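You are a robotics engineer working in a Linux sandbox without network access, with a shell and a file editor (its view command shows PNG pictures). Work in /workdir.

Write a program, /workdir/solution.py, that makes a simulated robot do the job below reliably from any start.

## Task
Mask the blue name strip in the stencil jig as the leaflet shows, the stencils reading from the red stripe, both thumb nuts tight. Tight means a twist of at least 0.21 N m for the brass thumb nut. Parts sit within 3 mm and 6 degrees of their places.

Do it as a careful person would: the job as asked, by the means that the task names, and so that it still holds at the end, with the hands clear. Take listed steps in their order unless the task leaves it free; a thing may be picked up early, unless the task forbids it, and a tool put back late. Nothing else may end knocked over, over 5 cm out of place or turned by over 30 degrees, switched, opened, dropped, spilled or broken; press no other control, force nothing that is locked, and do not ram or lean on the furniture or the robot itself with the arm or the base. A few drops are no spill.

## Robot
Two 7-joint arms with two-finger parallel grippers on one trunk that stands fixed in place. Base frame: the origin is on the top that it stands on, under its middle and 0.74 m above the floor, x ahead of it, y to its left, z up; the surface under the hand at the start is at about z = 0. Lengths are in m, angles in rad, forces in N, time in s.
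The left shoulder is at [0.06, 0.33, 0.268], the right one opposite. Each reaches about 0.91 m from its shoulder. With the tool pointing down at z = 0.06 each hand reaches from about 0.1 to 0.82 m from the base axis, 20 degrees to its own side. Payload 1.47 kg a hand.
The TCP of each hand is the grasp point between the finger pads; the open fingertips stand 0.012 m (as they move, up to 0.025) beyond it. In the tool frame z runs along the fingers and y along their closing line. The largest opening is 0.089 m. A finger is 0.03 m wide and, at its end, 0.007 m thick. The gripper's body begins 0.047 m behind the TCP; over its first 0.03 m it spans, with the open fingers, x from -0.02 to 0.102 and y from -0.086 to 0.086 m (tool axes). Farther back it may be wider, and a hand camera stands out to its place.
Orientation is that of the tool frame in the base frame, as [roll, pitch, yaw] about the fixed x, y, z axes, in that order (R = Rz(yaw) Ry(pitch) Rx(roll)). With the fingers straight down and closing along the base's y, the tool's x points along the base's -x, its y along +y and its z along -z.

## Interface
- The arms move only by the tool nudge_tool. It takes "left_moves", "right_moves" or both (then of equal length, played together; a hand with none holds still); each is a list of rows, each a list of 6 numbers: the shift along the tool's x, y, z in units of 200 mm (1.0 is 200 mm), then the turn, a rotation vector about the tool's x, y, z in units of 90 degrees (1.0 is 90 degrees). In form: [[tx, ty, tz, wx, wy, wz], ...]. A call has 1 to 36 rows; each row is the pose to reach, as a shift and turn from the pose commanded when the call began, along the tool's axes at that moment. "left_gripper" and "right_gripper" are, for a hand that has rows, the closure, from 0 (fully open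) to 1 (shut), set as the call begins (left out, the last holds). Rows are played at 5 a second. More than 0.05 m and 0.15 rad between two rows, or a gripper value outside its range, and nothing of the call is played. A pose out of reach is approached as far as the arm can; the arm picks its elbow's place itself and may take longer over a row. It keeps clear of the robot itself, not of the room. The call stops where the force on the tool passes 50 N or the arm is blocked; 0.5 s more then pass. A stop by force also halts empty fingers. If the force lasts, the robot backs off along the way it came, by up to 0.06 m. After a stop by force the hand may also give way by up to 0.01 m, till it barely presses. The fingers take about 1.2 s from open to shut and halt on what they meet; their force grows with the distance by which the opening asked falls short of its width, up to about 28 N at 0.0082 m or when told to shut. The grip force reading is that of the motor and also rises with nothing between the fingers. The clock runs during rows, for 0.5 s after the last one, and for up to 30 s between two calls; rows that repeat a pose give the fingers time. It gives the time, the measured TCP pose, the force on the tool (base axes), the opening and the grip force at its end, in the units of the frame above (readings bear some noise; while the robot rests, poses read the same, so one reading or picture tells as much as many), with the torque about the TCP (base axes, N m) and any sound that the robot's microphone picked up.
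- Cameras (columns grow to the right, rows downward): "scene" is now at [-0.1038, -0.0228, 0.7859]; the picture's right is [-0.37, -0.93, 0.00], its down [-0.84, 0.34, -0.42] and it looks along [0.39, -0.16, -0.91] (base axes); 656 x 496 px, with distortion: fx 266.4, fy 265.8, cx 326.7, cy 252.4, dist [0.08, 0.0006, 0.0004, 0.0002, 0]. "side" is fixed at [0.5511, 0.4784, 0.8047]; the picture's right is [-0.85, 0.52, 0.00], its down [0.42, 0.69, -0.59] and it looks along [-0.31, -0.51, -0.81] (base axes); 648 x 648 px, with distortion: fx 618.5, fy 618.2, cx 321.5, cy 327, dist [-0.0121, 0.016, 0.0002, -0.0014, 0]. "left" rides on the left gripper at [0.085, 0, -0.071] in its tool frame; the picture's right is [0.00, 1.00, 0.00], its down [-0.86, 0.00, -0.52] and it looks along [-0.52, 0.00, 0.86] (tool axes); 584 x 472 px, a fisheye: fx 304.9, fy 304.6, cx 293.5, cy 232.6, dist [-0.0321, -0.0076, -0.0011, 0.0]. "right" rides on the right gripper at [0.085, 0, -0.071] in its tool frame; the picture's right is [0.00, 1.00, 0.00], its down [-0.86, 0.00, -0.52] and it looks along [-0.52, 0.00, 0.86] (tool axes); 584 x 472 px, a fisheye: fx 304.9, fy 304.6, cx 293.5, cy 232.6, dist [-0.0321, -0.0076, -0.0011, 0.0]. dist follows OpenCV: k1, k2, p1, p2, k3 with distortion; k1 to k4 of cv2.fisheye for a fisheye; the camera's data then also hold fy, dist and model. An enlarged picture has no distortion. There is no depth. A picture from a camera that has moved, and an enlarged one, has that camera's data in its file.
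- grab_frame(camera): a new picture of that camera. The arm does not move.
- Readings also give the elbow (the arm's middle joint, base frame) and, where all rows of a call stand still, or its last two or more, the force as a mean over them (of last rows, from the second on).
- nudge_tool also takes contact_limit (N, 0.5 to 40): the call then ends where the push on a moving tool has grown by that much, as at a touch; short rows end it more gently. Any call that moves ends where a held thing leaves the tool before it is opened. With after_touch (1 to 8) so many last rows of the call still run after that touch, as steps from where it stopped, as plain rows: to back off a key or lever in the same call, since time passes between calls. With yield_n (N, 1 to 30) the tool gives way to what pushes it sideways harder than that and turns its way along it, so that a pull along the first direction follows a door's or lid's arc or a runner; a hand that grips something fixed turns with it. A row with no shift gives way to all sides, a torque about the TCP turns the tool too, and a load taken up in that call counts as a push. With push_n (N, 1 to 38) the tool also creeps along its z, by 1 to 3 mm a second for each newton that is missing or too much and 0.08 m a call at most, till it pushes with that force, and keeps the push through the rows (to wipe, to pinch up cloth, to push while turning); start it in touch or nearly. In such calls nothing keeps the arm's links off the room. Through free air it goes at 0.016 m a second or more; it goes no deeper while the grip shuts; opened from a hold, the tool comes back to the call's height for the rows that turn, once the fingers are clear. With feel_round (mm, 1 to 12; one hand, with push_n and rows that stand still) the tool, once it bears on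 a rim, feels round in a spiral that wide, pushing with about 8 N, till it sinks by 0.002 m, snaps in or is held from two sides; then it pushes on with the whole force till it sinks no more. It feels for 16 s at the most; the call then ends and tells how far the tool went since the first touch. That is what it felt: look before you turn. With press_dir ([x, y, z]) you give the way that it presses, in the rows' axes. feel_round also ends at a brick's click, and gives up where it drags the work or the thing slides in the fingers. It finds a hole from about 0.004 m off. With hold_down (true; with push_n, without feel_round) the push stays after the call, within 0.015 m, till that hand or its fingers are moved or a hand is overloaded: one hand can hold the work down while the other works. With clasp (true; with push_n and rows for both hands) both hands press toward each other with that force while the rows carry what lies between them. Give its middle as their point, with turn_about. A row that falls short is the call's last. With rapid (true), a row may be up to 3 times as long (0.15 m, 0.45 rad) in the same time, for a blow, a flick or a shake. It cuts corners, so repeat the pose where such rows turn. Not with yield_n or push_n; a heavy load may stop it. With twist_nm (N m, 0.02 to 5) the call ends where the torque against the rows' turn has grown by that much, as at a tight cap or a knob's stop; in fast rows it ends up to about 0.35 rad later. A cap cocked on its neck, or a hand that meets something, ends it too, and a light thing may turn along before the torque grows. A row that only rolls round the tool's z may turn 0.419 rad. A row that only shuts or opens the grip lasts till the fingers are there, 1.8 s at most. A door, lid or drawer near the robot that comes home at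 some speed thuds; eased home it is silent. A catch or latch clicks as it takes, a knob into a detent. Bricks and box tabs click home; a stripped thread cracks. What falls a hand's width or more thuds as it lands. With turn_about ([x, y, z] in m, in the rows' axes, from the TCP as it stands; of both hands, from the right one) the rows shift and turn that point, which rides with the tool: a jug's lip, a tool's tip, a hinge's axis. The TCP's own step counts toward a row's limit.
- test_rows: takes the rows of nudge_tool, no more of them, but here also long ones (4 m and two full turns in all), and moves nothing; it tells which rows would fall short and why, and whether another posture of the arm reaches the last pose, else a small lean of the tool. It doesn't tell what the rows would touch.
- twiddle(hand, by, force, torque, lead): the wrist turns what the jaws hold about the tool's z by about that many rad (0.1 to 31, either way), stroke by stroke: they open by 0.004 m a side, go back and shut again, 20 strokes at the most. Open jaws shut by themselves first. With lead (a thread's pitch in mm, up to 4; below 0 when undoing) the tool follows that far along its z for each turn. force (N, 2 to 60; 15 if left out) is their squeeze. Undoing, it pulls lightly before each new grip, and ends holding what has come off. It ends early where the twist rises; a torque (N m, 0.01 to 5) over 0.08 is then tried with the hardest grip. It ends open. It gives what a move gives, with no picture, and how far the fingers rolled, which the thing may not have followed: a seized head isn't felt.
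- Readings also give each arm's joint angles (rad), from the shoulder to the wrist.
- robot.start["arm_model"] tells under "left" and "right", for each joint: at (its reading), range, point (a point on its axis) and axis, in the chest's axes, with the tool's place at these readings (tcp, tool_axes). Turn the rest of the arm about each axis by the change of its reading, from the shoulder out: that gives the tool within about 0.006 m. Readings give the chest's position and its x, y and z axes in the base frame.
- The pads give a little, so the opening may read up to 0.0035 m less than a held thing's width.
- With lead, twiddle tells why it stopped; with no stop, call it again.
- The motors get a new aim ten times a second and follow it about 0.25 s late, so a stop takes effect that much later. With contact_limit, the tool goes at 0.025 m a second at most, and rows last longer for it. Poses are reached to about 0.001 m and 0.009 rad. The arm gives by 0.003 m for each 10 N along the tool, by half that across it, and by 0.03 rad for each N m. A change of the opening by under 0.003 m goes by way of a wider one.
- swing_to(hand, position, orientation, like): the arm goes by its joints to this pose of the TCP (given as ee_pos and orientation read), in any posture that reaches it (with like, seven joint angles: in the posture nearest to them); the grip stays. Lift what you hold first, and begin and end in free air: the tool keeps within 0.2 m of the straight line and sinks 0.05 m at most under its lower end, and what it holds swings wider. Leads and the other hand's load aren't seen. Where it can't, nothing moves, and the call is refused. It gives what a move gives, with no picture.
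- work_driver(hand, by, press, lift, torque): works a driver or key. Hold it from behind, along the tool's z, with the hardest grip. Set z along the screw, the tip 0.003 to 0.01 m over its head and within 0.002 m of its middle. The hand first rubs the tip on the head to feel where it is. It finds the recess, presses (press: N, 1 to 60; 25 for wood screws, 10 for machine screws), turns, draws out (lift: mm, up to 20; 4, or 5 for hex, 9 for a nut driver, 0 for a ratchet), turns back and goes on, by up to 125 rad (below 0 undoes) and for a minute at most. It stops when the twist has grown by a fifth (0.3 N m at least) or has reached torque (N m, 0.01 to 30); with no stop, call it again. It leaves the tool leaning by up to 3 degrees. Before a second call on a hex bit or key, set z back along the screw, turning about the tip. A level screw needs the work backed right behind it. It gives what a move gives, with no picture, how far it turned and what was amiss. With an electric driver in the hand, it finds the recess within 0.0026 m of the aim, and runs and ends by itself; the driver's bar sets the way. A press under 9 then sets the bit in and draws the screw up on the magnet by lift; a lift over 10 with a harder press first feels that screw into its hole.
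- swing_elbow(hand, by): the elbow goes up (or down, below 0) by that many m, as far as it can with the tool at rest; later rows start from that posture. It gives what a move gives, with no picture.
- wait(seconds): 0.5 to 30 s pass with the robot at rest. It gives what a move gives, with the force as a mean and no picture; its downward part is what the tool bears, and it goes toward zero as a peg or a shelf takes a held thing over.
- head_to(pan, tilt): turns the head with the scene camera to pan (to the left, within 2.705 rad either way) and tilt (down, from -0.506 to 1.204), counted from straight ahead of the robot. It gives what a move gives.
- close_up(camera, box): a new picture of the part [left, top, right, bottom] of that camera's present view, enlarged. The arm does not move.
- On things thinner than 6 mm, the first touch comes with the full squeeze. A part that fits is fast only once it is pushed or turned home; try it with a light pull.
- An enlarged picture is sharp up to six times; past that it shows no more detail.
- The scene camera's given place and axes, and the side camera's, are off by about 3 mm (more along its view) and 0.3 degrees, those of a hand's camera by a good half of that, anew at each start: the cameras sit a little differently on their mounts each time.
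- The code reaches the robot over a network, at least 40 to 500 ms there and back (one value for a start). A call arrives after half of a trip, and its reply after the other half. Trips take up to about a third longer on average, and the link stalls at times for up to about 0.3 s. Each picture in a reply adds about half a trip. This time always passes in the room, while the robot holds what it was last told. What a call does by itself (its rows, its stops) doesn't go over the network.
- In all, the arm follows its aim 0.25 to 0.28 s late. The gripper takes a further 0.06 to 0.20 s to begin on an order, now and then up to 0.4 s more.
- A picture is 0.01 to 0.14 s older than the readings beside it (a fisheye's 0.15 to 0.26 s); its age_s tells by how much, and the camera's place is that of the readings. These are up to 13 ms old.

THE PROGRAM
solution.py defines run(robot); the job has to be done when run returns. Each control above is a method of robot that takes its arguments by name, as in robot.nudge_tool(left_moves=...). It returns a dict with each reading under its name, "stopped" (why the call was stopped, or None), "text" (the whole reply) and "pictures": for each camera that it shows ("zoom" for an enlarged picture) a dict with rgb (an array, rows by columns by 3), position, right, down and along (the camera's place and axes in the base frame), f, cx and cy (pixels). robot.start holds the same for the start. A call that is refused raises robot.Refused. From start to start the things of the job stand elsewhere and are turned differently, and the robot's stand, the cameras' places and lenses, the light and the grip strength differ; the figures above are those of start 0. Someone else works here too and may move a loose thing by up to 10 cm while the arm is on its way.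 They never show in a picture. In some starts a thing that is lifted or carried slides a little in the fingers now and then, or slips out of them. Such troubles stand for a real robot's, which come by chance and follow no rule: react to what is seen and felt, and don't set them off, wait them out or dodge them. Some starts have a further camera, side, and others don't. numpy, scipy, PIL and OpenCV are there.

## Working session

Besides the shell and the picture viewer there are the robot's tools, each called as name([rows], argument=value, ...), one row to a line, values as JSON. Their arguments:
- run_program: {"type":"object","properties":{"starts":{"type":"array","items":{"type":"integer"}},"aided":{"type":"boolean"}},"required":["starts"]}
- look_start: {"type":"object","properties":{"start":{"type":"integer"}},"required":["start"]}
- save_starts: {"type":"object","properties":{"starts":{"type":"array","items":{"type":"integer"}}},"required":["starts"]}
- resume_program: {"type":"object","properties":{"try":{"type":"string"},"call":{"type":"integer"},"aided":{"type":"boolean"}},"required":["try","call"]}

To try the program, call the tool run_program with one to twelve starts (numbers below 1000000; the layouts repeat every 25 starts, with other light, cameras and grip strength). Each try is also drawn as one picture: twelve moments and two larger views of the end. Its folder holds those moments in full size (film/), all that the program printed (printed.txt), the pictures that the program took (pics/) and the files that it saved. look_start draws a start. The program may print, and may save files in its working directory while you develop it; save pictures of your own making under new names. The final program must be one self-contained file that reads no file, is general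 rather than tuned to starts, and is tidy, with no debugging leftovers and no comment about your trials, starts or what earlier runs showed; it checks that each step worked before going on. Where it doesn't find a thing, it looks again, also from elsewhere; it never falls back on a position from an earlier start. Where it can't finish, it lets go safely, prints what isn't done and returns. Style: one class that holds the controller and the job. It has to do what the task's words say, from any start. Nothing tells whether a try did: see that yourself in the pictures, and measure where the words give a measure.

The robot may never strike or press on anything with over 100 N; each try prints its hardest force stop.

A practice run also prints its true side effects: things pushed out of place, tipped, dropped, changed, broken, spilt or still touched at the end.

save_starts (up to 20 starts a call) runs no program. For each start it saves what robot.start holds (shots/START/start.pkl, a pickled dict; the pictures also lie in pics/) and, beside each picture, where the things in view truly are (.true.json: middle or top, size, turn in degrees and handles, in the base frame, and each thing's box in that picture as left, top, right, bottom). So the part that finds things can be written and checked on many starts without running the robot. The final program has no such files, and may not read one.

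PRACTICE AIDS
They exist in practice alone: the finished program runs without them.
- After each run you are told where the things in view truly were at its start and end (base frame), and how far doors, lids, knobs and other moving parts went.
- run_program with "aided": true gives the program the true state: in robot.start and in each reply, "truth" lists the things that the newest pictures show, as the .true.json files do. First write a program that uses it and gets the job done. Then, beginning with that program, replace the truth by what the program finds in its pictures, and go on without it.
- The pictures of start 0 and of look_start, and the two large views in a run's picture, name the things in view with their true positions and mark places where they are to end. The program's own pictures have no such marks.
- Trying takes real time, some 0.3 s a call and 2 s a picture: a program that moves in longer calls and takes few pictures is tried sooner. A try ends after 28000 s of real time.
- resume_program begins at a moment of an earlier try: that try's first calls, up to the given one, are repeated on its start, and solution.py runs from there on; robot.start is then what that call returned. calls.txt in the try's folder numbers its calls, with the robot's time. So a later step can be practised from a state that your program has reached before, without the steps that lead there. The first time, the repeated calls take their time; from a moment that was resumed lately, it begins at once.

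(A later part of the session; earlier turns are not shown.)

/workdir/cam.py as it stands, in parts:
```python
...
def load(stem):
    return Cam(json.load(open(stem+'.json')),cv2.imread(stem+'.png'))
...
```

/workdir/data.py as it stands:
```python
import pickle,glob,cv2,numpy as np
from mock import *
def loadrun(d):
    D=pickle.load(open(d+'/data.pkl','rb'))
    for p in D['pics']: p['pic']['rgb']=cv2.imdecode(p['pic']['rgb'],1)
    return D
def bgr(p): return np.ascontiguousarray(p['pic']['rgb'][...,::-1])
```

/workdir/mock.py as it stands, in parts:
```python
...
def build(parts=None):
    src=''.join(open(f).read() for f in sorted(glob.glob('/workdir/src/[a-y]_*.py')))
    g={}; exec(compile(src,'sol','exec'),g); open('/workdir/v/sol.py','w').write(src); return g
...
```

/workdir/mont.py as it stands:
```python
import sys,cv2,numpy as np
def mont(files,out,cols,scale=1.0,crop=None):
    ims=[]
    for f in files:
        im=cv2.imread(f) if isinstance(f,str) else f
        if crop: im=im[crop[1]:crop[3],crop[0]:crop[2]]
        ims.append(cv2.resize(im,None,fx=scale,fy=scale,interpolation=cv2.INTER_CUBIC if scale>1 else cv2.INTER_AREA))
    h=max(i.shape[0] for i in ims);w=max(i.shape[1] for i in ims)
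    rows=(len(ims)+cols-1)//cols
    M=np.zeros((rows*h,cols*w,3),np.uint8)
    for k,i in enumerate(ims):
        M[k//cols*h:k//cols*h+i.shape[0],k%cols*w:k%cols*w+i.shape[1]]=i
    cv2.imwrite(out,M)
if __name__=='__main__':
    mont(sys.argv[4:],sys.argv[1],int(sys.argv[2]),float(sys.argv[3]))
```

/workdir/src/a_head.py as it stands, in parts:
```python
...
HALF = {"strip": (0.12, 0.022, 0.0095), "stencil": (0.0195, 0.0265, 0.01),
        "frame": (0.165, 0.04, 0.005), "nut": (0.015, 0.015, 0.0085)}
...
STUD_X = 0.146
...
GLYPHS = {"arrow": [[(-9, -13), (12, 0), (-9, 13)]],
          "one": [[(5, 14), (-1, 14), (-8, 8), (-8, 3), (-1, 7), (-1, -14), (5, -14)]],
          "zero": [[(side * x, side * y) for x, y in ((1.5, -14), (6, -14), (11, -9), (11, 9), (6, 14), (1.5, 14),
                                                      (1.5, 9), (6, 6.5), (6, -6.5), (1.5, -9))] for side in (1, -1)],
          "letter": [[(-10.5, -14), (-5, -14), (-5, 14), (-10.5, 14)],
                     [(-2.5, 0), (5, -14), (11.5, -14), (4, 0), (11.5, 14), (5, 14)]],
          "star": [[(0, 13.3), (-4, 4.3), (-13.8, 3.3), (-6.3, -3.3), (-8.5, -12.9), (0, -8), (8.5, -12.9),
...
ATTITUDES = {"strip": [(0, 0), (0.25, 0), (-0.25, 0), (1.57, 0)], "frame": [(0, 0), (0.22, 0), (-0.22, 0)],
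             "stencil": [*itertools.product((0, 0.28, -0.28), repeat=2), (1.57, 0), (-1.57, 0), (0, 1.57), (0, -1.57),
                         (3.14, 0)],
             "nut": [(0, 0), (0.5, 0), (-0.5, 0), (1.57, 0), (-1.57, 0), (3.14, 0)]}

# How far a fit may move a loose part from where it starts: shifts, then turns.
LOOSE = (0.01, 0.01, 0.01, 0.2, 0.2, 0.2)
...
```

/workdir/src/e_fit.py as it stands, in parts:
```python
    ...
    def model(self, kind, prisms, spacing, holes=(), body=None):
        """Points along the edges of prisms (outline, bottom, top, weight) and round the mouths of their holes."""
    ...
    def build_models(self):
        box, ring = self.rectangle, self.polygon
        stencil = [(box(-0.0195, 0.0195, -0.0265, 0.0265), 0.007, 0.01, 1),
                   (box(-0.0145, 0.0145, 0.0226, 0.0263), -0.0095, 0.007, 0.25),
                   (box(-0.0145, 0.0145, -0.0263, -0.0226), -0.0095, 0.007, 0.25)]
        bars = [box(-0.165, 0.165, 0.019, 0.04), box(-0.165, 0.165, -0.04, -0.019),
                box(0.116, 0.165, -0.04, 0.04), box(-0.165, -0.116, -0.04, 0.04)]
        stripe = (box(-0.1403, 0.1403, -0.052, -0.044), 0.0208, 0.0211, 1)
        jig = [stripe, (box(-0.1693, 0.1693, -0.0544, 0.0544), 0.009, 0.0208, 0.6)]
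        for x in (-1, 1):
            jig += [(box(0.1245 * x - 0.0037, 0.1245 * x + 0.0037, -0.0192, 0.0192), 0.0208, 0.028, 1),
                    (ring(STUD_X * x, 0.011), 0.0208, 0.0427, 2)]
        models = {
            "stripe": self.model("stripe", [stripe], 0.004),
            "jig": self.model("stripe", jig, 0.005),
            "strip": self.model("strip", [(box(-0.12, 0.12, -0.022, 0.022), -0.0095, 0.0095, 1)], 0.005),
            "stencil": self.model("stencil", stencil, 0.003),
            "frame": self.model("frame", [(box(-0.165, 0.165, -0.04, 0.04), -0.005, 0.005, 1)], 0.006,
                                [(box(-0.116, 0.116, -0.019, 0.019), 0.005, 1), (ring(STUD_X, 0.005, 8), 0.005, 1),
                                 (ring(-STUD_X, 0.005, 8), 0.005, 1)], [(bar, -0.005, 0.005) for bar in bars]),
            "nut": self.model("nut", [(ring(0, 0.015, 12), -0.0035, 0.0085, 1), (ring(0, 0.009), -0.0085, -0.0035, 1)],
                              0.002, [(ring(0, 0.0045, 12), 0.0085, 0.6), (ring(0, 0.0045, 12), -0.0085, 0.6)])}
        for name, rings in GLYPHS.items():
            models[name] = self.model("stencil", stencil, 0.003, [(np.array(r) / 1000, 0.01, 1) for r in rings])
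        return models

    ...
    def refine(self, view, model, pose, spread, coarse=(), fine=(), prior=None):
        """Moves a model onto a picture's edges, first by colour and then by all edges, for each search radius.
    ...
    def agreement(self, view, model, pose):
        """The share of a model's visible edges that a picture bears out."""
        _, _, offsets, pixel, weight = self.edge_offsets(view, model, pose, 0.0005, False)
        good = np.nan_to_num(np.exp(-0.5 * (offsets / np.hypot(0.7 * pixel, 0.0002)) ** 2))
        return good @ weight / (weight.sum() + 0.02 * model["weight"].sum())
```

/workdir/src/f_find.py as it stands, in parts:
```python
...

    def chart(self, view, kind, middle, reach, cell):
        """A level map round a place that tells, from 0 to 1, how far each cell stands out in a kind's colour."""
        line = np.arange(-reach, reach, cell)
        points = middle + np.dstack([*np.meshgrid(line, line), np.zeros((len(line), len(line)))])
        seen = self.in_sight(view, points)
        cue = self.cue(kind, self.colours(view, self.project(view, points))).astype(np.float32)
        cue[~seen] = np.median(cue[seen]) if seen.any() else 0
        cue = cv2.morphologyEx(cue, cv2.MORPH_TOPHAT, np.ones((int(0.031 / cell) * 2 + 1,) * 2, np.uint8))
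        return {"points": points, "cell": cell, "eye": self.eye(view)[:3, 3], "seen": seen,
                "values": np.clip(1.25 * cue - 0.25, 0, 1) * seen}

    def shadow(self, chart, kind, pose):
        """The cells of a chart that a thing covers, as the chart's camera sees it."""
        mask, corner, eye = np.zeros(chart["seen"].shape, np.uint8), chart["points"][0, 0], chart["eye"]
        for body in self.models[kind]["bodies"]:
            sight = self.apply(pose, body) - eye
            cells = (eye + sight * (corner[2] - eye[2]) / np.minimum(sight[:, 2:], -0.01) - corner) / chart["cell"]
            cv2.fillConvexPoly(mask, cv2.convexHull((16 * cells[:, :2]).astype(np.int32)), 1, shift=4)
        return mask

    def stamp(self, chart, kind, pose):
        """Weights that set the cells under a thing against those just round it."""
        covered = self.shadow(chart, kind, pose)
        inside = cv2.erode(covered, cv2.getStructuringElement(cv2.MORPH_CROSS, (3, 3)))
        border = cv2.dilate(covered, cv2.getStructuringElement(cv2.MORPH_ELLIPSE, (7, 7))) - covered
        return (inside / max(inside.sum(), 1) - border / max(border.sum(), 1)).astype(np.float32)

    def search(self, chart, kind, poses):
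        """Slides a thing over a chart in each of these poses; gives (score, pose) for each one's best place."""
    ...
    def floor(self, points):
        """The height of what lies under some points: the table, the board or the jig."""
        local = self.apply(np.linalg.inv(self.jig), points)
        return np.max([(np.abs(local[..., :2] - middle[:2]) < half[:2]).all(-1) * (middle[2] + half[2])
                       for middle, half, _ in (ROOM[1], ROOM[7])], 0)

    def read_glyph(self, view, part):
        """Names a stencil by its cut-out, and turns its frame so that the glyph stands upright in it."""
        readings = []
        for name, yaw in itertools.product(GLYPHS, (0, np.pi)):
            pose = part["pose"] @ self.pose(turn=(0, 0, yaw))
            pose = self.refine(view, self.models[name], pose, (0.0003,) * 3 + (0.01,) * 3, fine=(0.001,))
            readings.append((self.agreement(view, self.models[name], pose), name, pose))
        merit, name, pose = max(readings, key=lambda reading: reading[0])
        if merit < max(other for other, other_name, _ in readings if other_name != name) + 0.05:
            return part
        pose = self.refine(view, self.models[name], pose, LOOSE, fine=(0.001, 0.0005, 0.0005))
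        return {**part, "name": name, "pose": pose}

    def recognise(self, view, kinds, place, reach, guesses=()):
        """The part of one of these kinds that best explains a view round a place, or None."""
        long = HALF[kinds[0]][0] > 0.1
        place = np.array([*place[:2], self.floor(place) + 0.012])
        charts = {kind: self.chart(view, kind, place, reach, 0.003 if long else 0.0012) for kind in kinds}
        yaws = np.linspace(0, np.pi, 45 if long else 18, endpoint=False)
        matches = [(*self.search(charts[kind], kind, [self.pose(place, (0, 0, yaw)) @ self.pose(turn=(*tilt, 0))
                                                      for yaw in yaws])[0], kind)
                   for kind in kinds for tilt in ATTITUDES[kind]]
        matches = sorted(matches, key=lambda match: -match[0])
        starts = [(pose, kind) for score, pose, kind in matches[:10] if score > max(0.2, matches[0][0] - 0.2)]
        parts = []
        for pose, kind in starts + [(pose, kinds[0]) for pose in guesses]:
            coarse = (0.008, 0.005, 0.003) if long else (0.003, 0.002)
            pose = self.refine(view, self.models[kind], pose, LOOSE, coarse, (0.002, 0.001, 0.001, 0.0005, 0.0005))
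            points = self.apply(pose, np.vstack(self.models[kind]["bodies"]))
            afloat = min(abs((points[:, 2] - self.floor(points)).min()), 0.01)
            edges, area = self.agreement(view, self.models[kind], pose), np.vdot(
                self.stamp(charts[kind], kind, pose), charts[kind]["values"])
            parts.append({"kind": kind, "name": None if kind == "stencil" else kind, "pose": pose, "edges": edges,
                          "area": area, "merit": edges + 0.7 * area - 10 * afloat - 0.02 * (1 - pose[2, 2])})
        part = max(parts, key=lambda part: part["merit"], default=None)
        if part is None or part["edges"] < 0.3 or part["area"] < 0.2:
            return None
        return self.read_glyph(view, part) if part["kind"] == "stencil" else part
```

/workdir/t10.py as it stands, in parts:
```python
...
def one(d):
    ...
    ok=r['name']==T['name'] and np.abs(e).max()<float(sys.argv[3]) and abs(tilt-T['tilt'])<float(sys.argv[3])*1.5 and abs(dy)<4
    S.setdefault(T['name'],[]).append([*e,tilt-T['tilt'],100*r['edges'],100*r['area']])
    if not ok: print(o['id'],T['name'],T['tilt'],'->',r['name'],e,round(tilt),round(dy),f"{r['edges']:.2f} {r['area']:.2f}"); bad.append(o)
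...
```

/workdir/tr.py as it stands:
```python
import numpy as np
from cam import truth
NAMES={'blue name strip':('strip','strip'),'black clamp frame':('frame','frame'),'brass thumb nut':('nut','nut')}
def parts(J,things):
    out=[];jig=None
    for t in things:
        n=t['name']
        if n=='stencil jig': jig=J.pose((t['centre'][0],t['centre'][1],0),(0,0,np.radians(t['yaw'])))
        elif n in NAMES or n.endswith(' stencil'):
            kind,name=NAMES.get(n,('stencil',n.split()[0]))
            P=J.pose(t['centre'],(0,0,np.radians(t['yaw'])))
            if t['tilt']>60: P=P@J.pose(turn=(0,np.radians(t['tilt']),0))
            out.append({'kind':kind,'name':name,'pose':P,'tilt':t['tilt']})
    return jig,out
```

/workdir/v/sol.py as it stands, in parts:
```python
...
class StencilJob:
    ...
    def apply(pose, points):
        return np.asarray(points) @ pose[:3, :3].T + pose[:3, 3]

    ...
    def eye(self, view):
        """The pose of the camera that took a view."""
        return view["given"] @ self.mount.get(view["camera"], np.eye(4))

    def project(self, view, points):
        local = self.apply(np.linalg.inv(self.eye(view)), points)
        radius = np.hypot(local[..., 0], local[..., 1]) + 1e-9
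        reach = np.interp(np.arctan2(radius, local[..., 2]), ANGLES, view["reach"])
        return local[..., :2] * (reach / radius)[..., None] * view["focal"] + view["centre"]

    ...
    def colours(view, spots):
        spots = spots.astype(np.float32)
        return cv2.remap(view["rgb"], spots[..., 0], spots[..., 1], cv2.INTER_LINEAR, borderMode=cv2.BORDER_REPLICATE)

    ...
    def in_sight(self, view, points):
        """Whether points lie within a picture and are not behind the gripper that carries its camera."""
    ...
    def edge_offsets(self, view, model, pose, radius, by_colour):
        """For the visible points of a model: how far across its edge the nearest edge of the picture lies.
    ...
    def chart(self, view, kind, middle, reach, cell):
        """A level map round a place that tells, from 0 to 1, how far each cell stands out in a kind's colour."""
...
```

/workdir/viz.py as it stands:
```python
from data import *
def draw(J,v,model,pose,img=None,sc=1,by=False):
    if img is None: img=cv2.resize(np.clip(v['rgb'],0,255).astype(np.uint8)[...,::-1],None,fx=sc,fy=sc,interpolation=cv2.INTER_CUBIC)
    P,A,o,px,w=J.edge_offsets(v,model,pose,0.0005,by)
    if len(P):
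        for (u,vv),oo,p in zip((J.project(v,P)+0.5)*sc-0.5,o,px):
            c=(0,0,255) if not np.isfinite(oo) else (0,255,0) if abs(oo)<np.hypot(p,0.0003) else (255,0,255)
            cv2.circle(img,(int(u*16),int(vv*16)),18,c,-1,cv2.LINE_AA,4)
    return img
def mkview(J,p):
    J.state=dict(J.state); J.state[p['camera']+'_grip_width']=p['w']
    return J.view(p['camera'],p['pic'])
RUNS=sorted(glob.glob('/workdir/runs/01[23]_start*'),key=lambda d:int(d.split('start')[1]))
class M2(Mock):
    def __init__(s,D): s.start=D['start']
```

View /workdir/v/a.png

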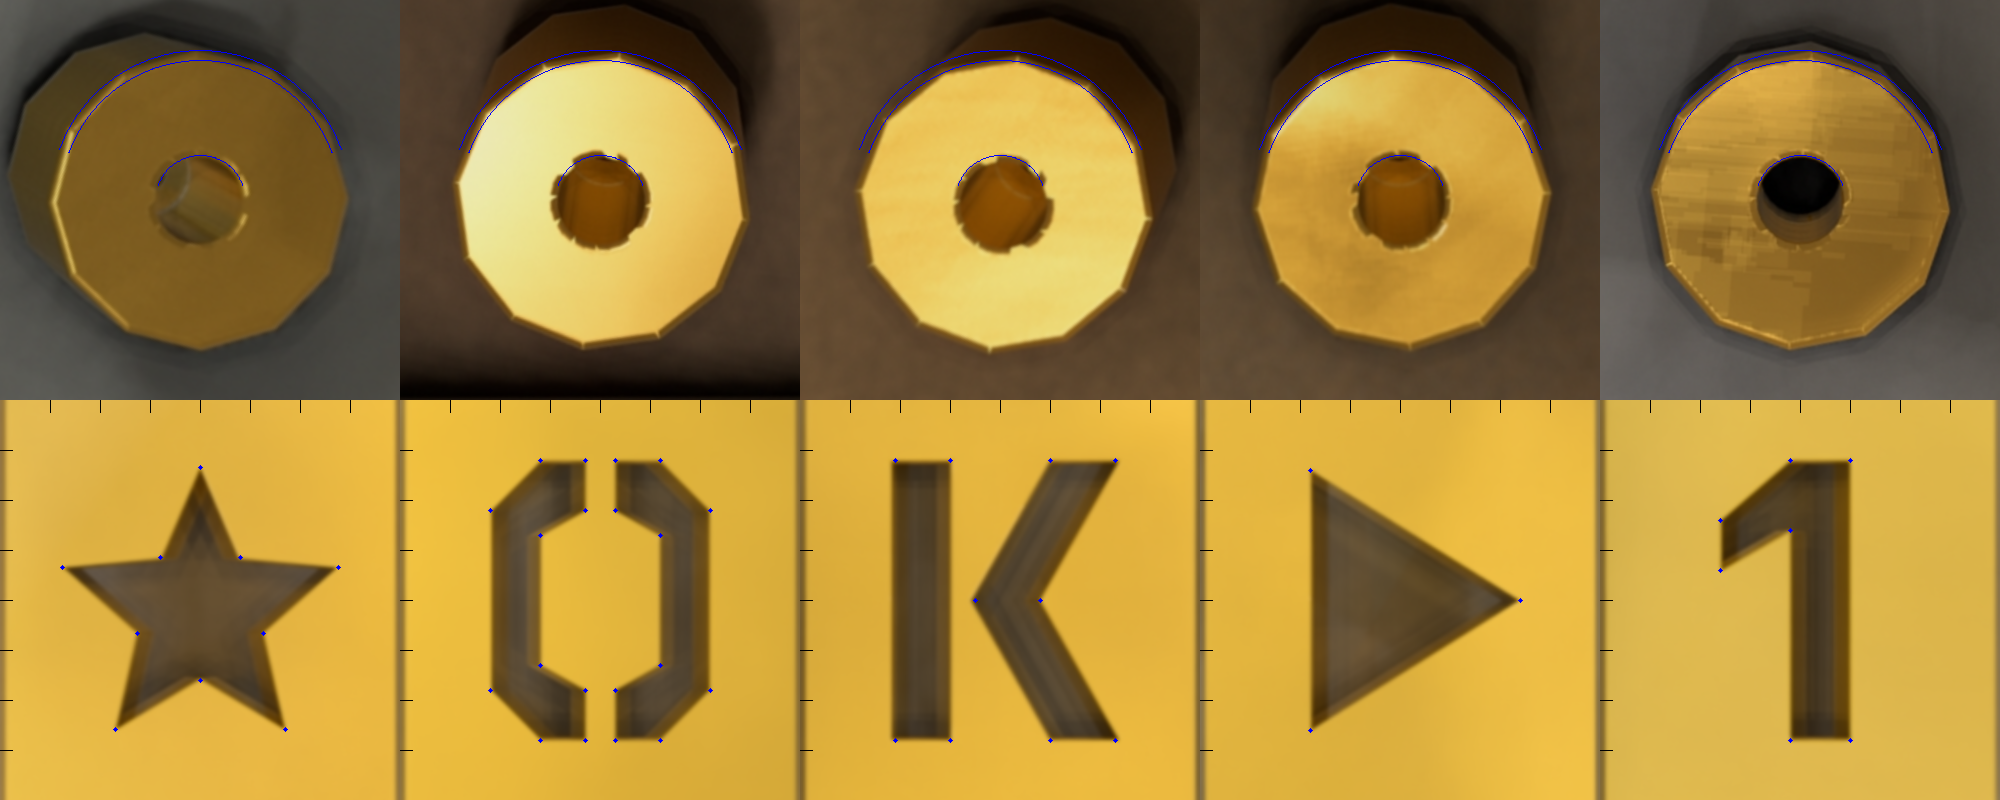

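```bash
cd /workdir; python - <<'E'
p='src/a_head.py'; s=open(p).read()
s=s.replace('''[[(-10.5, -14), (-5, -14), (-5, 14), (-10.5, 14)],
                     [(-2.5, 0), (5, -14), (11.5, -14), (4, 0), (11.5, 14), (5, 14)]]''','''[[(-11, -14), (-5, -14), (-5, 14), (-11, 14)],
                     [(-3, 0), (5, -14), (12, -14), (4, 0), (12, 14), (5, 14)]]''')
s=s.replace('''(1.57, 0), (-1.57, 0), (0, 1.57), (0, -1.57),
                         (3.14, 0)]''','''(1.57, 0), (-1.57, 0), (0, 1.3), (0, -1.3),
                         (0, 1.8), (0, -1.8), (3.14, 0)]''')
open(p,'w').write(s)
p='src/e_fit.py'; s=open(p).read()
s=s.replace("(ring(0, 0.015, 12), -0.0035, 0.0085, 1), (ring(0, 0.009), -0.0085, -0.0035, 1)]","(ring(0, 0.0146, 12), -0.0035, 0.0085, 1), (ring(0, 0.009), -0.0085, -0.003, 1)]")
s=s.replace('''            models[name] = self.model("stencil", stencil, 0.003, [(np.array(r) / 1000, 0.01, 1) for r in rings])
''','''            holes = [(np.array(outline) / 1000, 0.01, 1) for outline in rings]
            models[name] = self.model("stencil", stencil, 0.003, holes)
            models[name + " glyph"] = self.model("stencil", [], 0.002, holes, stencil)
''')
open(p,'w').write(s)
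p='src/f_find.py'; s=open(p).read()
a=s.index('    def read_glyph'); b=s.index('    def recognise')
s=s[:a]+'''    def read_glyph(self, view, part):
        """Names a stencil by its cut-out, and turns its frame so that the glyph stands upright in it."""
        readings = []
        for name, yaw in itertools.product(GLYPHS, (0, np.pi)):
            glyph, pose = self.models[name + " glyph"], part["pose"] @ self.pose(turn=(0, 0, yaw))
            pose = self.refine(view, glyph, pose, (0.0003,) * 3 + (0.01,) * 3, fine=(0.001,))
            readings.append((self.agreement(view, glyph, pose), name, pose))
        merit, name, pose = max(readings, key=lambda reading: reading[0])
        rival = max(other for other, other_name, _ in readings if other_name != name)
        if merit < max(0.55, rival + 0.12):
            return {**part,"dbg":(merit,rival)}
        pose = self.refine(view, self.models[name], pose, LOOSE, fine=(0.001, 0.0005, 0.0005))
        return {**part, "name": name, "pose": pose,"dbg":(merit,rival)}

    def afloat(self, kind, pose):
        """How far a part in this pose would hover over what lies under it."""
        points = self.apply(pose, np.vstack(self.models[kind]["bodies"]))
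        return (points[:, 2] - self.floor(points if kind != "nut" else pose[:3, 3])).min()

    def settle(self, view, kind, pose):
        """Fits a loose part's pose, from a rough one.  A nut's rim is too soft to tell its distance by."""
        coarse = (0.008, 0.005, 0.003) if HALF[kind][0] > 0.1 else (0.003, 0.002)
        pose = self.refine(view, self.models[kind], pose, LOOSE, coarse, (0.002, 0.001, 0.001, 0.0005, 0.0005))
        gap, sight = self.afloat(kind, pose), pose[:3, 3] - self.eye(view)[:3, 3]
        if kind == "nut" and abs(gap) < 0.05 * np.linalg.norm(sight):
            pose = self.pose(-gap * sight / sight[2]) @ pose
        return pose

'''+s[b:]
a=s.index('            coarse = (0.008, 0.005, 0.003) if long'); b=s.index('            edges, area = ')
s=s[:a]+'''            pose = self.settle(view, kind, pose)
            afloat = min(abs(self.afloat(kind, pose)), 0.01)
'''+s[b:]
open(p,'w').write(s)
E
sed -i "s/100\*r\['area'\]\])/100*r['area'],100*r.get('dbg',(0,0))[0],-100*r.get('dbg',(0,0))[1]])/" t10.py
OMP_NUM_THREADS=1 python t10.py near,look stencil,nut 2.3;  OMP_NUM_THREADS=1 python t10.py far stencil,nut 5
```

```text
('9', 25, 'near') one 73 -> None [-0.   1.2  0.3] 73 0 0.88 0.84
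('9', 27, 'look') one 73 -> None [-0.6  0.5  0.1] 74 1 0.91 0.90
nut 32 med [-0.4  0.  -0.4  0.4 61.3 95.8  0.   0. ] sd [ 0.6  0.6  0.1  0.5 11.8  2.2  0.   0. ] min [42.2 61.9  0.   0. ]
star 14 med [ -0.3   0.1   0.4   0.5  95.1  85.1  94.1 -32.8] sd [0.5 0.4 0.1 0.3 0.8 3.9 2.  3.9] min [ 88.6  71.5  87.9 -40.4]
zero 27 med [ -0.1  -0.2   0.3   0.6  95.4  88.3  95.3 -43.8] sd [0.5 0.6 0.3 0.2 0.7 3.  2.4 3.9] min [ 86.7  74.3  64.7 -53.7]
one 16 med [ -0.2   0.    0.1   0.6  94.6  90.2  94.8 -28.2] sd [0.5 0.7 0.2 0.5 0.6 5.  2.4 2.4] min [ 88.   76.5   0.  -72.3]
letter 14 med [ -0.4  -0.1   0.3   0.6  95.2  87.3  96.3 -45.7] sd [0.6 0.6 0.1 0.1 0.5 1.7 1.1 2.3] min [ 91.2  78.5  66.  -48.1]
arrow 14 med [ -0.3   0.    0.2   0.4  95.   88.8  96.1 -27.4] sd [0.8 0.5 0.2 0.5 1.  6.8 1.7 2. ] min [ 90.3  72.9  92.2 -37. ]
time 0.23644565109513763
('0', 6, 'far') star 0 -> None [0.5 5.  5.2] 97 -22 0.44 0.48
('3', 4, 'far') zero 0 NONE
('5', 9, 'far') nut 0 -> nut [-0.6 -4.2  3. ] 33 0 0.81 0.83
('9', 2, 'far') one 73 -> None [-1.  -0.9  1.2] 73 0 0.91 0.99
('13', 8, 'far') nut 0 -> nut [1. 0. 1.] 11 0 0.67 0.93
arrow 14 med [ -0.1  -0.5   2.6   0.4  89.6  90.7  94.  -24.3] sd [1.1 1.  0.9 0.9 3.7 3.5 3.3 1.7] min [ 79.5  85.6  89.7 -36.6]
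one 14 med [ -0.6  -0.6   2.7   0.8  89.7  92.7  94.3 -26.2] sd [1.9 0.8 1.4 0.6 4.2 3.7 2.4 2.8] min [ 82.2  77.1   0.  -30.1]
zero 27 med [ -0.4  -0.2   2.2   0.7  90.5  88.3  94.5 -35.1] sd [0.6 0.9 1.1 0.8 5.1 3.  2.1 5. ] min [ 83.1  76.5  82.5 -49.6]
letter 14 med [ -0.1  -0.3   2.5   1.   89.4  87.2  94.5 -42.9] sd [1.5 0.6 1.4 0.6 4.9 2.1 3.2 4.3] min [ 81.5  85.5  85.9 -47.6]
star 14 med [ -0.6  -0.3   2.    0.9  91.2  88.3  92.7 -29.5] sd [0.6 0.9 1.6 0.5 3.8 4.4 1.8 1.1] min [ 43.6  48.1  40.4 -34.5]
nut 28 med [ 0.1 -0.8 -0.2  1.9 76.6 91.7  0.   0. ] sd [1.4 0.9 0.2 1.  6.  3.2 0.  0. ] min [62.4 21.7  0.   0. ]
time 0.23991250140326364
```

```bash
cd /workdir; python - <<'E'
p='src/f_find.py'; s=open(p).read()
a=s.index('    def settle'); b=s.index('    def recognise')
s=s[:a]+s[b:]
a=s.index('            pose = self.settle(view'); 
s=s[:a]+'''            coarse = (0.008, 0.005, 0.003) if long else (0.003, 0.002)
            pose = self.refine(view, self.models[kind], pose, LOOSE, coarse, (0.002, 0.001, 0.001, 0.0005, 0.0005))
            edges = self.agreement(view, self.models[kind], pose)
            area = np.vdot(self.stamp(charts[kind], kind, pose), charts[kind]["values"])
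            gap, sight = self.afloat(kind, pose), pose[:3, 3] - self.eye(view)[:3, 3]
            if kind == "nut" and abs(gap) < 0.08 * np.linalg.norm(sight):
                # A nut's rim is too soft to tell its distance by; what it lies on tells that.
                pose, gap = self.pose(-gap * sight / sight[2]) @ pose, 0
            merit = edges + 0.7 * area - 10 * min(abs(gap), 0.01) - 0.04 * min(1.0, 2 * np.arccos(pose[2, 2] * 0.9999))
            parts.append({"kind": kind, "name": None if kind == "stencil" else kind, "pose": pose, "edges": edges,
                          "area": area, "merit": merit})
        part = max(parts, key=lambda part: part["merit"], default=None)
        if part is None or part["edges"] < 0.3 or part["area"] < 0.2:
            return None
        return self.read_glyph(view, part) if part["kind"] == "stencil" else part
'''
open(p,'w').write(s)
E
OMP_NUM_THREADS=1 python t10.py near,look,far nut 3; OMP_NUM_THREADS=1 python t10.py near,look strip,frame 2.5
```

```text
('1', 8, 'far') nut 0 -> nut [ 1.1 -2.3  1.1] 12 0 0.85 0.88
('6', 8, 'far') nut 0 -> nut [-0.7 -1.1  0.3] 5 0 0.81 0.93
('13', 8, 'far') nut 0 -> nut [-0.8 -1.5  0.4] 6 0 0.82 0.90
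nut 60 med [-0.3 -0.3 -0.4  0.8 78.3 93.5  0.   0. ] sd [0.8 0.8 0.2 1.  4.7 3.6 0.  0. ] min [65.3 21.   0.   0. ]
time 0.22506550550460816
('0', 17, 'near') strip 0 -> strip [-0.8  0.2 -6.3] 3 0 0.83 1.00
('0', 23, 'look') frame 14 -> frame [ 1.3 -3.4 -2.9] 15 -2 0.44 0.52
('0', 24, 'look') frame 14 -> frame [  3.9 -12.   -9.9] 5 1 0.35 0.49
('1', 19, 'near') strip 0 -> strip [ 0.1  0.7 -3.1] 0 0 0.94 0.80
('1', 23, 'near') frame 16 -> frame [ 2.1 -1.4  2.6] 15 0 0.56 0.40
('1', 24, 'look') frame 16 -> frame [ 1.9 -4.1 -2.7] 17 -1 0.36 0.42
('1', 25, 'look') frame 16 -> frame [-2.9 -1.4 -0.7] 15 0 0.61 0.55
('2', 19, 'near') strip 0 -> strip [-0.8  0.7 -4.3] 2 0 0.82 0.56
('2', 23, 'near') frame 3 NONE
('2', 24, 'look') frame 3 NONE
('2', 25, 'look') frame 3 -> frame [-10.6  -9.6   0. ] 7 4 0.31 0.43
('3', 19, 'near') strip 0 -> strip [ 0.6  1.1 -7.9] 3 0 0.88 1.00
('3', 24, 'near') frame 3 -> frame [ 0.9 -0.8  1.1] 8 0 0.65 0.30
('3', 25, 'look') frame 3 -> frame [ 2.6 -2.1  1.8] 4 0 0.72 0.46
('3', 26, 'look') frame 3 -> frame [ 3.3 -9.5  3.9] 7 0 0.60 0.35
('4', 15, 'near') frame 0 NONE
('4', 16, 'look') frame 0 -> frame [ -2.1 -13.2  -0.7] 1 -2 0.33 0.32
('4', 17, 'look') frame 0 -> frame [  0.3 -19.9  -0.5] 0 0 0.50 0.48
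('4', 19, 'near') strip 3 -> strip [-0.9  1.3 -3.5] 4 0 0.91 0.82
('5', 17, 'near') strip 8 -> strip [-0.4  0.6 -6.6] 9 0 0.82 0.52
('5', 21, 'near') frame 0 -> frame [  6.9 -20.4  -7.4] 5 0 0.37 0.40
('5', 22, 'look') frame 0 -> frame [  0.3 -20.1 -10.3] 4 0 0.36 0.42
('5', 23, 'look') frame 0 -> frame [ -0.7 -20.8  -0.8] 0 0 0.49 0.57
('6', 20, 'near') strip 6 -> strip [-1.8  0.3 -3.9] 6 0 0.93 0.73
('6', 24, 'near') frame 3 -> frame [-0.8 -1.5  2.5] 2 0 0.73 0.41
('7', 18, 'near') strip 0 -> strip [-0.7  1.3 -7.6] 3 0 0.89 1.00
('7', 25, 'near') frame 5 NONE
('7', 26, 'look') frame 5 NONE
('7', 27, 'look') frame 5 -> frame [  1.1 -14.4  -0.6] 6 -4 0.30 0.47
('8', 19, 'near') strip 7 -> strip [-0.7  1.5 -4.3] 6 0 0.92 0.55
('8', 24, 'near') frame 3 -> frame [ 0.  -0.  -2.6] 3 0 0.78 0.54
('8', 25, 'look') frame 3 -> frame [ 6.1  4.7 -0.2] 2 0 0.38 0.45
('9', 17, 'near') frame 0 NONE
('9', 18, 'look') frame 0 -> frame [  2.3 -18.6 -13. ] 8 0 0.34 0.30
('9', 19, 'look') frame 0 -> frame [  2.7 -19.8  -1.4] 2 1 0.42 0.52
('9', 22, 'near') strip 0 -> strip [-0.3  1.  -7.8] 3 0 0.87 1.00
('10', 20, 'near') strip 0 -> strip [-0.4  0.3 -7.5] 3 0 0.88 1.00
('10', 25, 'near') frame 0 -> frame [ 11.4 -15.8 -13.5] 8 -2 0.36 0.39
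('10', 26, 'look') frame 0 -> frame [  1.2 -20.7 -10.2] 4 1 0.37 0.46
('10', 27, 'look') frame 0 -> frame [ -3.3 -15.5  -1.2] 5 1 0.34 0.47
('11', 19, 'near') strip 0 -> strip [-0.5  0.3 -7.8] 3 0 0.84 1.00
('11', 23, 'near') frame 2 -> frame [ -2.1 -21.5   1.2] 5 0 0.43 0.36
('11', 24, 'look') frame 2 -> frame [ -1.4 -14.9   1.2] 2 1 0.31 0.40
('11', 25, 'look') frame 2 NONE
('13', 20, 'near') strip 0 -> strip [-0.5  0.1 -3. ] 1 -1 0.92 0.85
('13', 23, 'near') frame 5 NONE
('13', 24, 'look') frame 5 NONE
('13', 25, 'look') frame 5 -> frame [ -0.8 -17.7 -13. ] 19 0 0.47 0.54
('23', 19, 'near') strip 0 -> strip [ 0.1  1.5 -3.7] 1 0 0.95 0.84
('23', 24, 'near') frame 2 NONE
('23', 25, 'look') frame 2 NONE
('23', 26, 'look') frame 2 -> frame [ -7.1 -12.7  -1.1] 6 4 0.31 0.41
strip 14 med [-0.5  0.7 -5.3  1.7 88.2 84.5  0.   0. ] sd [ 0.4  0.6  2.9  1.6  6.3 22.7  0.   0. ] min [82.1 51.6  0.   0. ]
frame 31 med [  0.3 -12.   -0.7   1.1  42.7  42.3   0.    0. ] sd [ 2.6 12.3  2.8  3.3 14.7  7.5  0.   0. ] min [30.4 29.6  0.   0. ]
time 0.1702857187816075
```

```bash
cd /workdir; cat > t12.py <<'E'
from viz import *
from tr import parts
from mont import mont
g=build(); ims=[]
for n,i in (('0',17),('3',19),('1',19),('4',17),('5',21),('9',17),('10',25)):
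    d=[d for d in RUNS if d.endswith('start'+n)][0]
    D=loadrun(d); J=g['StencilJob'](M2(D)); J.jig,J.mount=pickle.load(open(d+'/cal.pkl','rb'))
    p=D['pics'][i]; v=mkview(J,p); T=parts(J,[p['tag'][1]])[1][0]; h=g['HALF'][T['kind']]
    X,Y=np.meshgrid(np.arange(-0.18,0.18,0.0004),np.arange(0.055,-0.055,-0.0004))
    P=J.apply(T['pose'],np.dstack([X,Y,0*X+h[2]]))
    im=J.colours(v,J.project(v,P)); im=np.clip(im*(2.2 if T['kind']=='frame' else 1.3),0,255).astype(np.uint8)[...,::-1].copy()
    for x in(-1,1):
        for y in(-1,1): cv2.drawMarker(im,(int(450+x*h[0]/0.0004),int(137.5+y*h[1]/0.0004)),(0,0,255),cv2.MARKER_CROSS,14)
    ims.append(im)
c=J.chart(v,'frame',T['pose'][:3,3],0.23,0.003); ims.append(cv2.resize(cv2.cvtColor((c['values']*255).astype(np.uint8),cv2.COLOR_GRAY2BGR),(275,275)))
mont(ims,'v/a.png',2)
E
python t12.py
```

```text
(no output)
```

View /workdir/v/a.png

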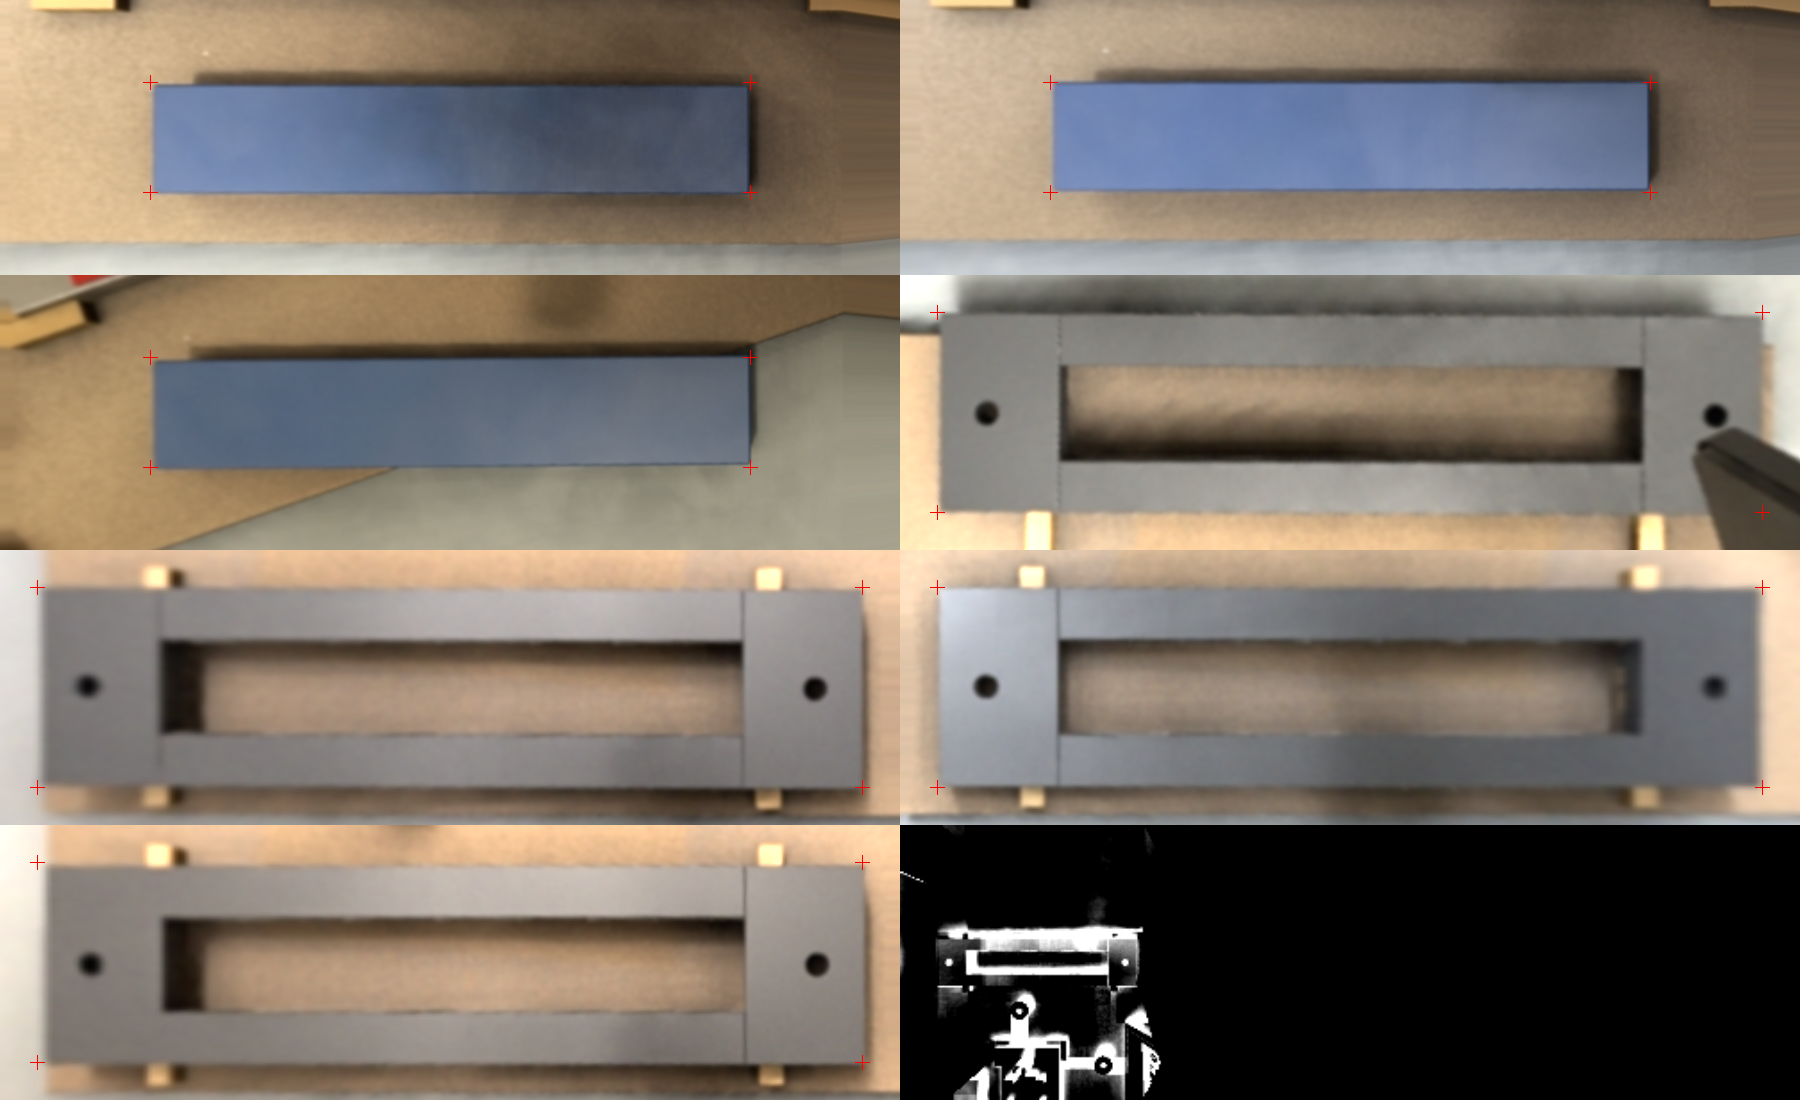

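```bash
cd /workdir; cat > t13.py <<'E'
from viz import *
from tr import parts
np.set_printoptions(precision=2,suppress=True,linewidth=170)
g=build(); S={'strip':[],'frame':[]}
for d in RUNS:
    D=loadrun(d); J=g['StencilJob'](M2(D)); J.jig,J.mount=pickle.load(open(d+'/cal.pkl','rb'))
    for p in D['pics']:
        if p['tag'][0] not in('near','look'): continue
        T=parts(J,[p['tag'][1]])[1][0]
        if T['kind'] not in S or T['tilt']>0: continue
        v=mkview(J,p); m=J.models[T['kind']]; h=g['HALF'][T['kind']]; P=T['pose'].copy(); P[2,3]=round(P[2,3]-h[2]-0.0002,3)+h[2]
        P=J.refine(v,m,P,(0.002,0.002,1e-5,1e-5,1e-5,0.02),(),(0.003,0.002,0.002))
        Q,A,o,px,w=J.edge_offsets(v,m,P,0.002,False); L=np.round(J.apply(np.linalg.inv(P),Q),5); a=A@P[:3,:3]; top=L[:,2]==h[2]
        row=[]
        for ax,val in((0,h[0]),(1,h[1]),(0,0.116),(1,0.019)):
            ms=[top&(L[:,ax]==s*val) for s in(1,-1)]
            row.append(np.mean([np.nanmedian(o[k]/a[k,ax]*s) if k.sum()>2 else np.nan for k,s in zip(ms,(1,-1))])*1000)
        S[T['kind']].append(row+[P[2,3]*1000])
for k in S: print(k); print(np.array(S[k]))
E
python t13.py 2>/dev/null
```

```text
strip
[[-0.47 -0.4    nan   nan 18.5 ]
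 [-0.71 -0.28   nan   nan 18.5 ]
 [-0.06 -0.51   nan   nan  9.5 ]
 [-0.85 -0.47   nan   nan 18.5 ]
 [-0.76 -0.78   nan   nan 18.5 ]
 [-0.94 -0.75   nan   nan 18.5 ]
 [-1.06 -0.71   nan   nan 18.5 ]
 [-0.8  -0.86   nan   nan 18.5 ]
 [-0.45 -0.3    nan   nan 18.5 ]
 [ 0.25 -0.31   nan   nan 18.5 ]]
frame
[[-1.08 -0.33  0.18 -0.12 22.  ]
 [-0.43 -0.33  0.77  0.2  22.  ]
 [-0.29 -0.2   0.8   0.17 22.  ]
 [-0.89 -0.17  0.83 -0.44 22.  ]
 [  nan -0.18  0.69 -0.53 22.  ]
 [-0.61 -0.26  0.5   0.36 22.  ]
 [-0.81 -0.19  0.8   0.13 22.  ]
 [  nan -0.18  0.52  0.11 22.  ]
 [-0.44 -0.12  0.65  0.37 22.  ]
 [-1.23 -0.19  0.68 -0.35 22.  ]
 [  nan -0.19  0.69 -0.35 22.  ]
 [-0.26 -0.06  0.77  0.28 22.  ]]
```

```bash
cd /workdir; python - <<'E'
p='src/e_fit.py'; s=open(p).read()
s=s.replace("(box(-0.12, 0.12, -0.022, 0.022), -0.0095, 0.0095, 1)","(box(-0.1193, 0.1193, -0.0214, 0.0214), -0.0095, 0.0095, 1)")
s=s.replace('''        bars = [box(-0.165, 0.165, 0.019, 0.04), box(-0.165, 0.165, -0.04, -0.019),
                box(0.116, 0.165, -0.04, 0.04), box(-0.165, -0.116, -0.04, 0.04)]
''','''        bars = [side * bar for side in (1, -1)
                for bar in (box(-0.1644, 0.1644, 0.019, 0.0398), box(0.1167, 0.1644, -0.0398, 0.0398))]
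''')
s=s.replace("[(box(-0.165, 0.165, -0.04, 0.04), -0.005, 0.005, 1)]","[(box(-0.1644, 0.1644, -0.0398, 0.0398), -0.005, 0.005, 1)]")
s=s.replace('''[(box(-0.116, 0.116, -0.019, 0.019), 0.005, 1), (ring(STUD_X, 0.005, 8), 0.005, 1),
                                 (ring(-STUD_X, 0.005, 8), 0.005, 1)], [(bar, -0.005, 0.005) for bar in bars]),''','''[(box(-0.1167, 0.1167, -0.019, 0.019), 0.005, 1), (ring(STUD_X, 0.005, 8), 0.005, 2),
                                 (ring(-STUD_X, 0.005, 8), 0.005, 2)], [(bar, -0.005, 0.005) for bar in bars]),''')
open(p,'w').write(s)
p='src/f_find.py'; s=open(p).read()
a=s.index('    def chart'); b=s.index('    def shadow')
s=s[:a]+'''    def chart(self, view, kind, middle, reach, cell):
        """A level map round a place that tells, from 0 to 1, how far each cell stands out in a kind's colour.

        The frame has no colour of its own: its map tells how smooth the picture is.
        """
        line = np.arange(-reach, reach, cell)
        points = middle + np.dstack([*np.meshgrid(line, line), np.zeros((len(line), len(line)))])
        seen, colours = self.in_sight(view, points), self.colours(view, self.project(view, points))
        if kind == "frame":
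            steps = cv2.morphologyEx(np.log(colours + 10), cv2.MORPH_GRADIENT, np.ones((3, 3), np.uint8))
            values = np.where(seen, np.exp(-steps.max(2) / 0.2), 0.6)
        else:
            cue = self.cue(kind, colours)
            cue[~seen] = np.median(cue[seen]) if seen.any() else 0
            cue = cv2.morphologyEx(cue, cv2.MORPH_TOPHAT, np.ones((int(0.031 / cell) * 2 + 1,) * 2, np.uint8))
            values = np.clip(1.25 * cue - 0.25, 0, 1) * seen
        return {"points": points, "cell": cell, "eye": self.eye(view)[:3, 3], "seen": seen,
                "values": values.astype(np.float32)}

'''+s[b:]
a=s.index('        covered = self.shadow'); b=s.index('        return (inside / max')
s=s[:a]+'''        covered = self.shadow(chart, kind, pose)
        inside = cv2.erode(covered, cv2.getStructuringElement(cv2.MORPH_CROSS, (3, 3)))
        border = cv2.dilate(covered, cv2.getStructuringElement(cv2.MORPH_ELLIPSE, (7, 7))) - covered
        if kind == "frame":
            inside, border = cv2.erode(inside, np.ones((3, 3), np.uint8)), covered - inside
'''+s[b:]
s=s.replace('''            coarse = (0.008, 0.005, 0.003) if long else (0.003, 0.002)
            pose = self.refine(view, self.models[kind], pose, LOOSE, coarse, (0.002, 0.001, 0.001, 0.0005, 0.0005))
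''','''            pose = self.refine(view, self.models[kind], pose, LOOSE, *RADII[kind])
''')
open(p,'w').write(s)
p='src/a_head.py'; s=open(p).read()
s=s.replace('''# How far a fit may move''','''# How far a fit searches for edges, round by round: first by colour, then for edges of any sort.
FINE = (0.002, 0.001, 0.001, 0.0005, 0.0005)
RADII = {"strip": ((0.008, 0.005, 0.003), FINE), "stencil": ((0.003, 0.002), FINE), "nut": ((0.003, 0.002), FINE),
         "frame": ((), (0.006, 0.006, 0.004, 0.003) + FINE)}

# How far a fit may move''')
open(p,'w').write(s)
E
OMP_NUM_THREADS=1 python t10.py near,look strip,frame 3
```

```text
('1', 25, 'look') frame 16 -> frame [ 2.7 -0.8 -4.7] 13 0 0.79 0.57
('5', 17, 'near') strip 8 -> strip [-0.7 -0.  -3.2] 5 0 0.88 0.51
('7', 18, 'near') strip 0 -> strip [-0.4  0.9 -3.2] 1 0 0.92 1.00
('10', 20, 'near') strip 0 -> strip [-0.1 -0.2 -3.3] 1 0 0.92 1.00
strip 14 med [-0.5  0.2 -0.2  1.1 91.5 84.1  0.   0. ] sd [ 0.5  0.6  3.6  0.4  1.3 22.9  0.   0. ] min [84.9 50.8  0.   0. ]
frame 42 med [ 0.1 -0.  -0.4  0.1 83.1 56.1  0.   0. ] sd [0.6 0.6 0.6 0.5 4.4 3.7 0.  0. ] min [69.  50.2  0.   0. ]
time 0.1785659236567361
```

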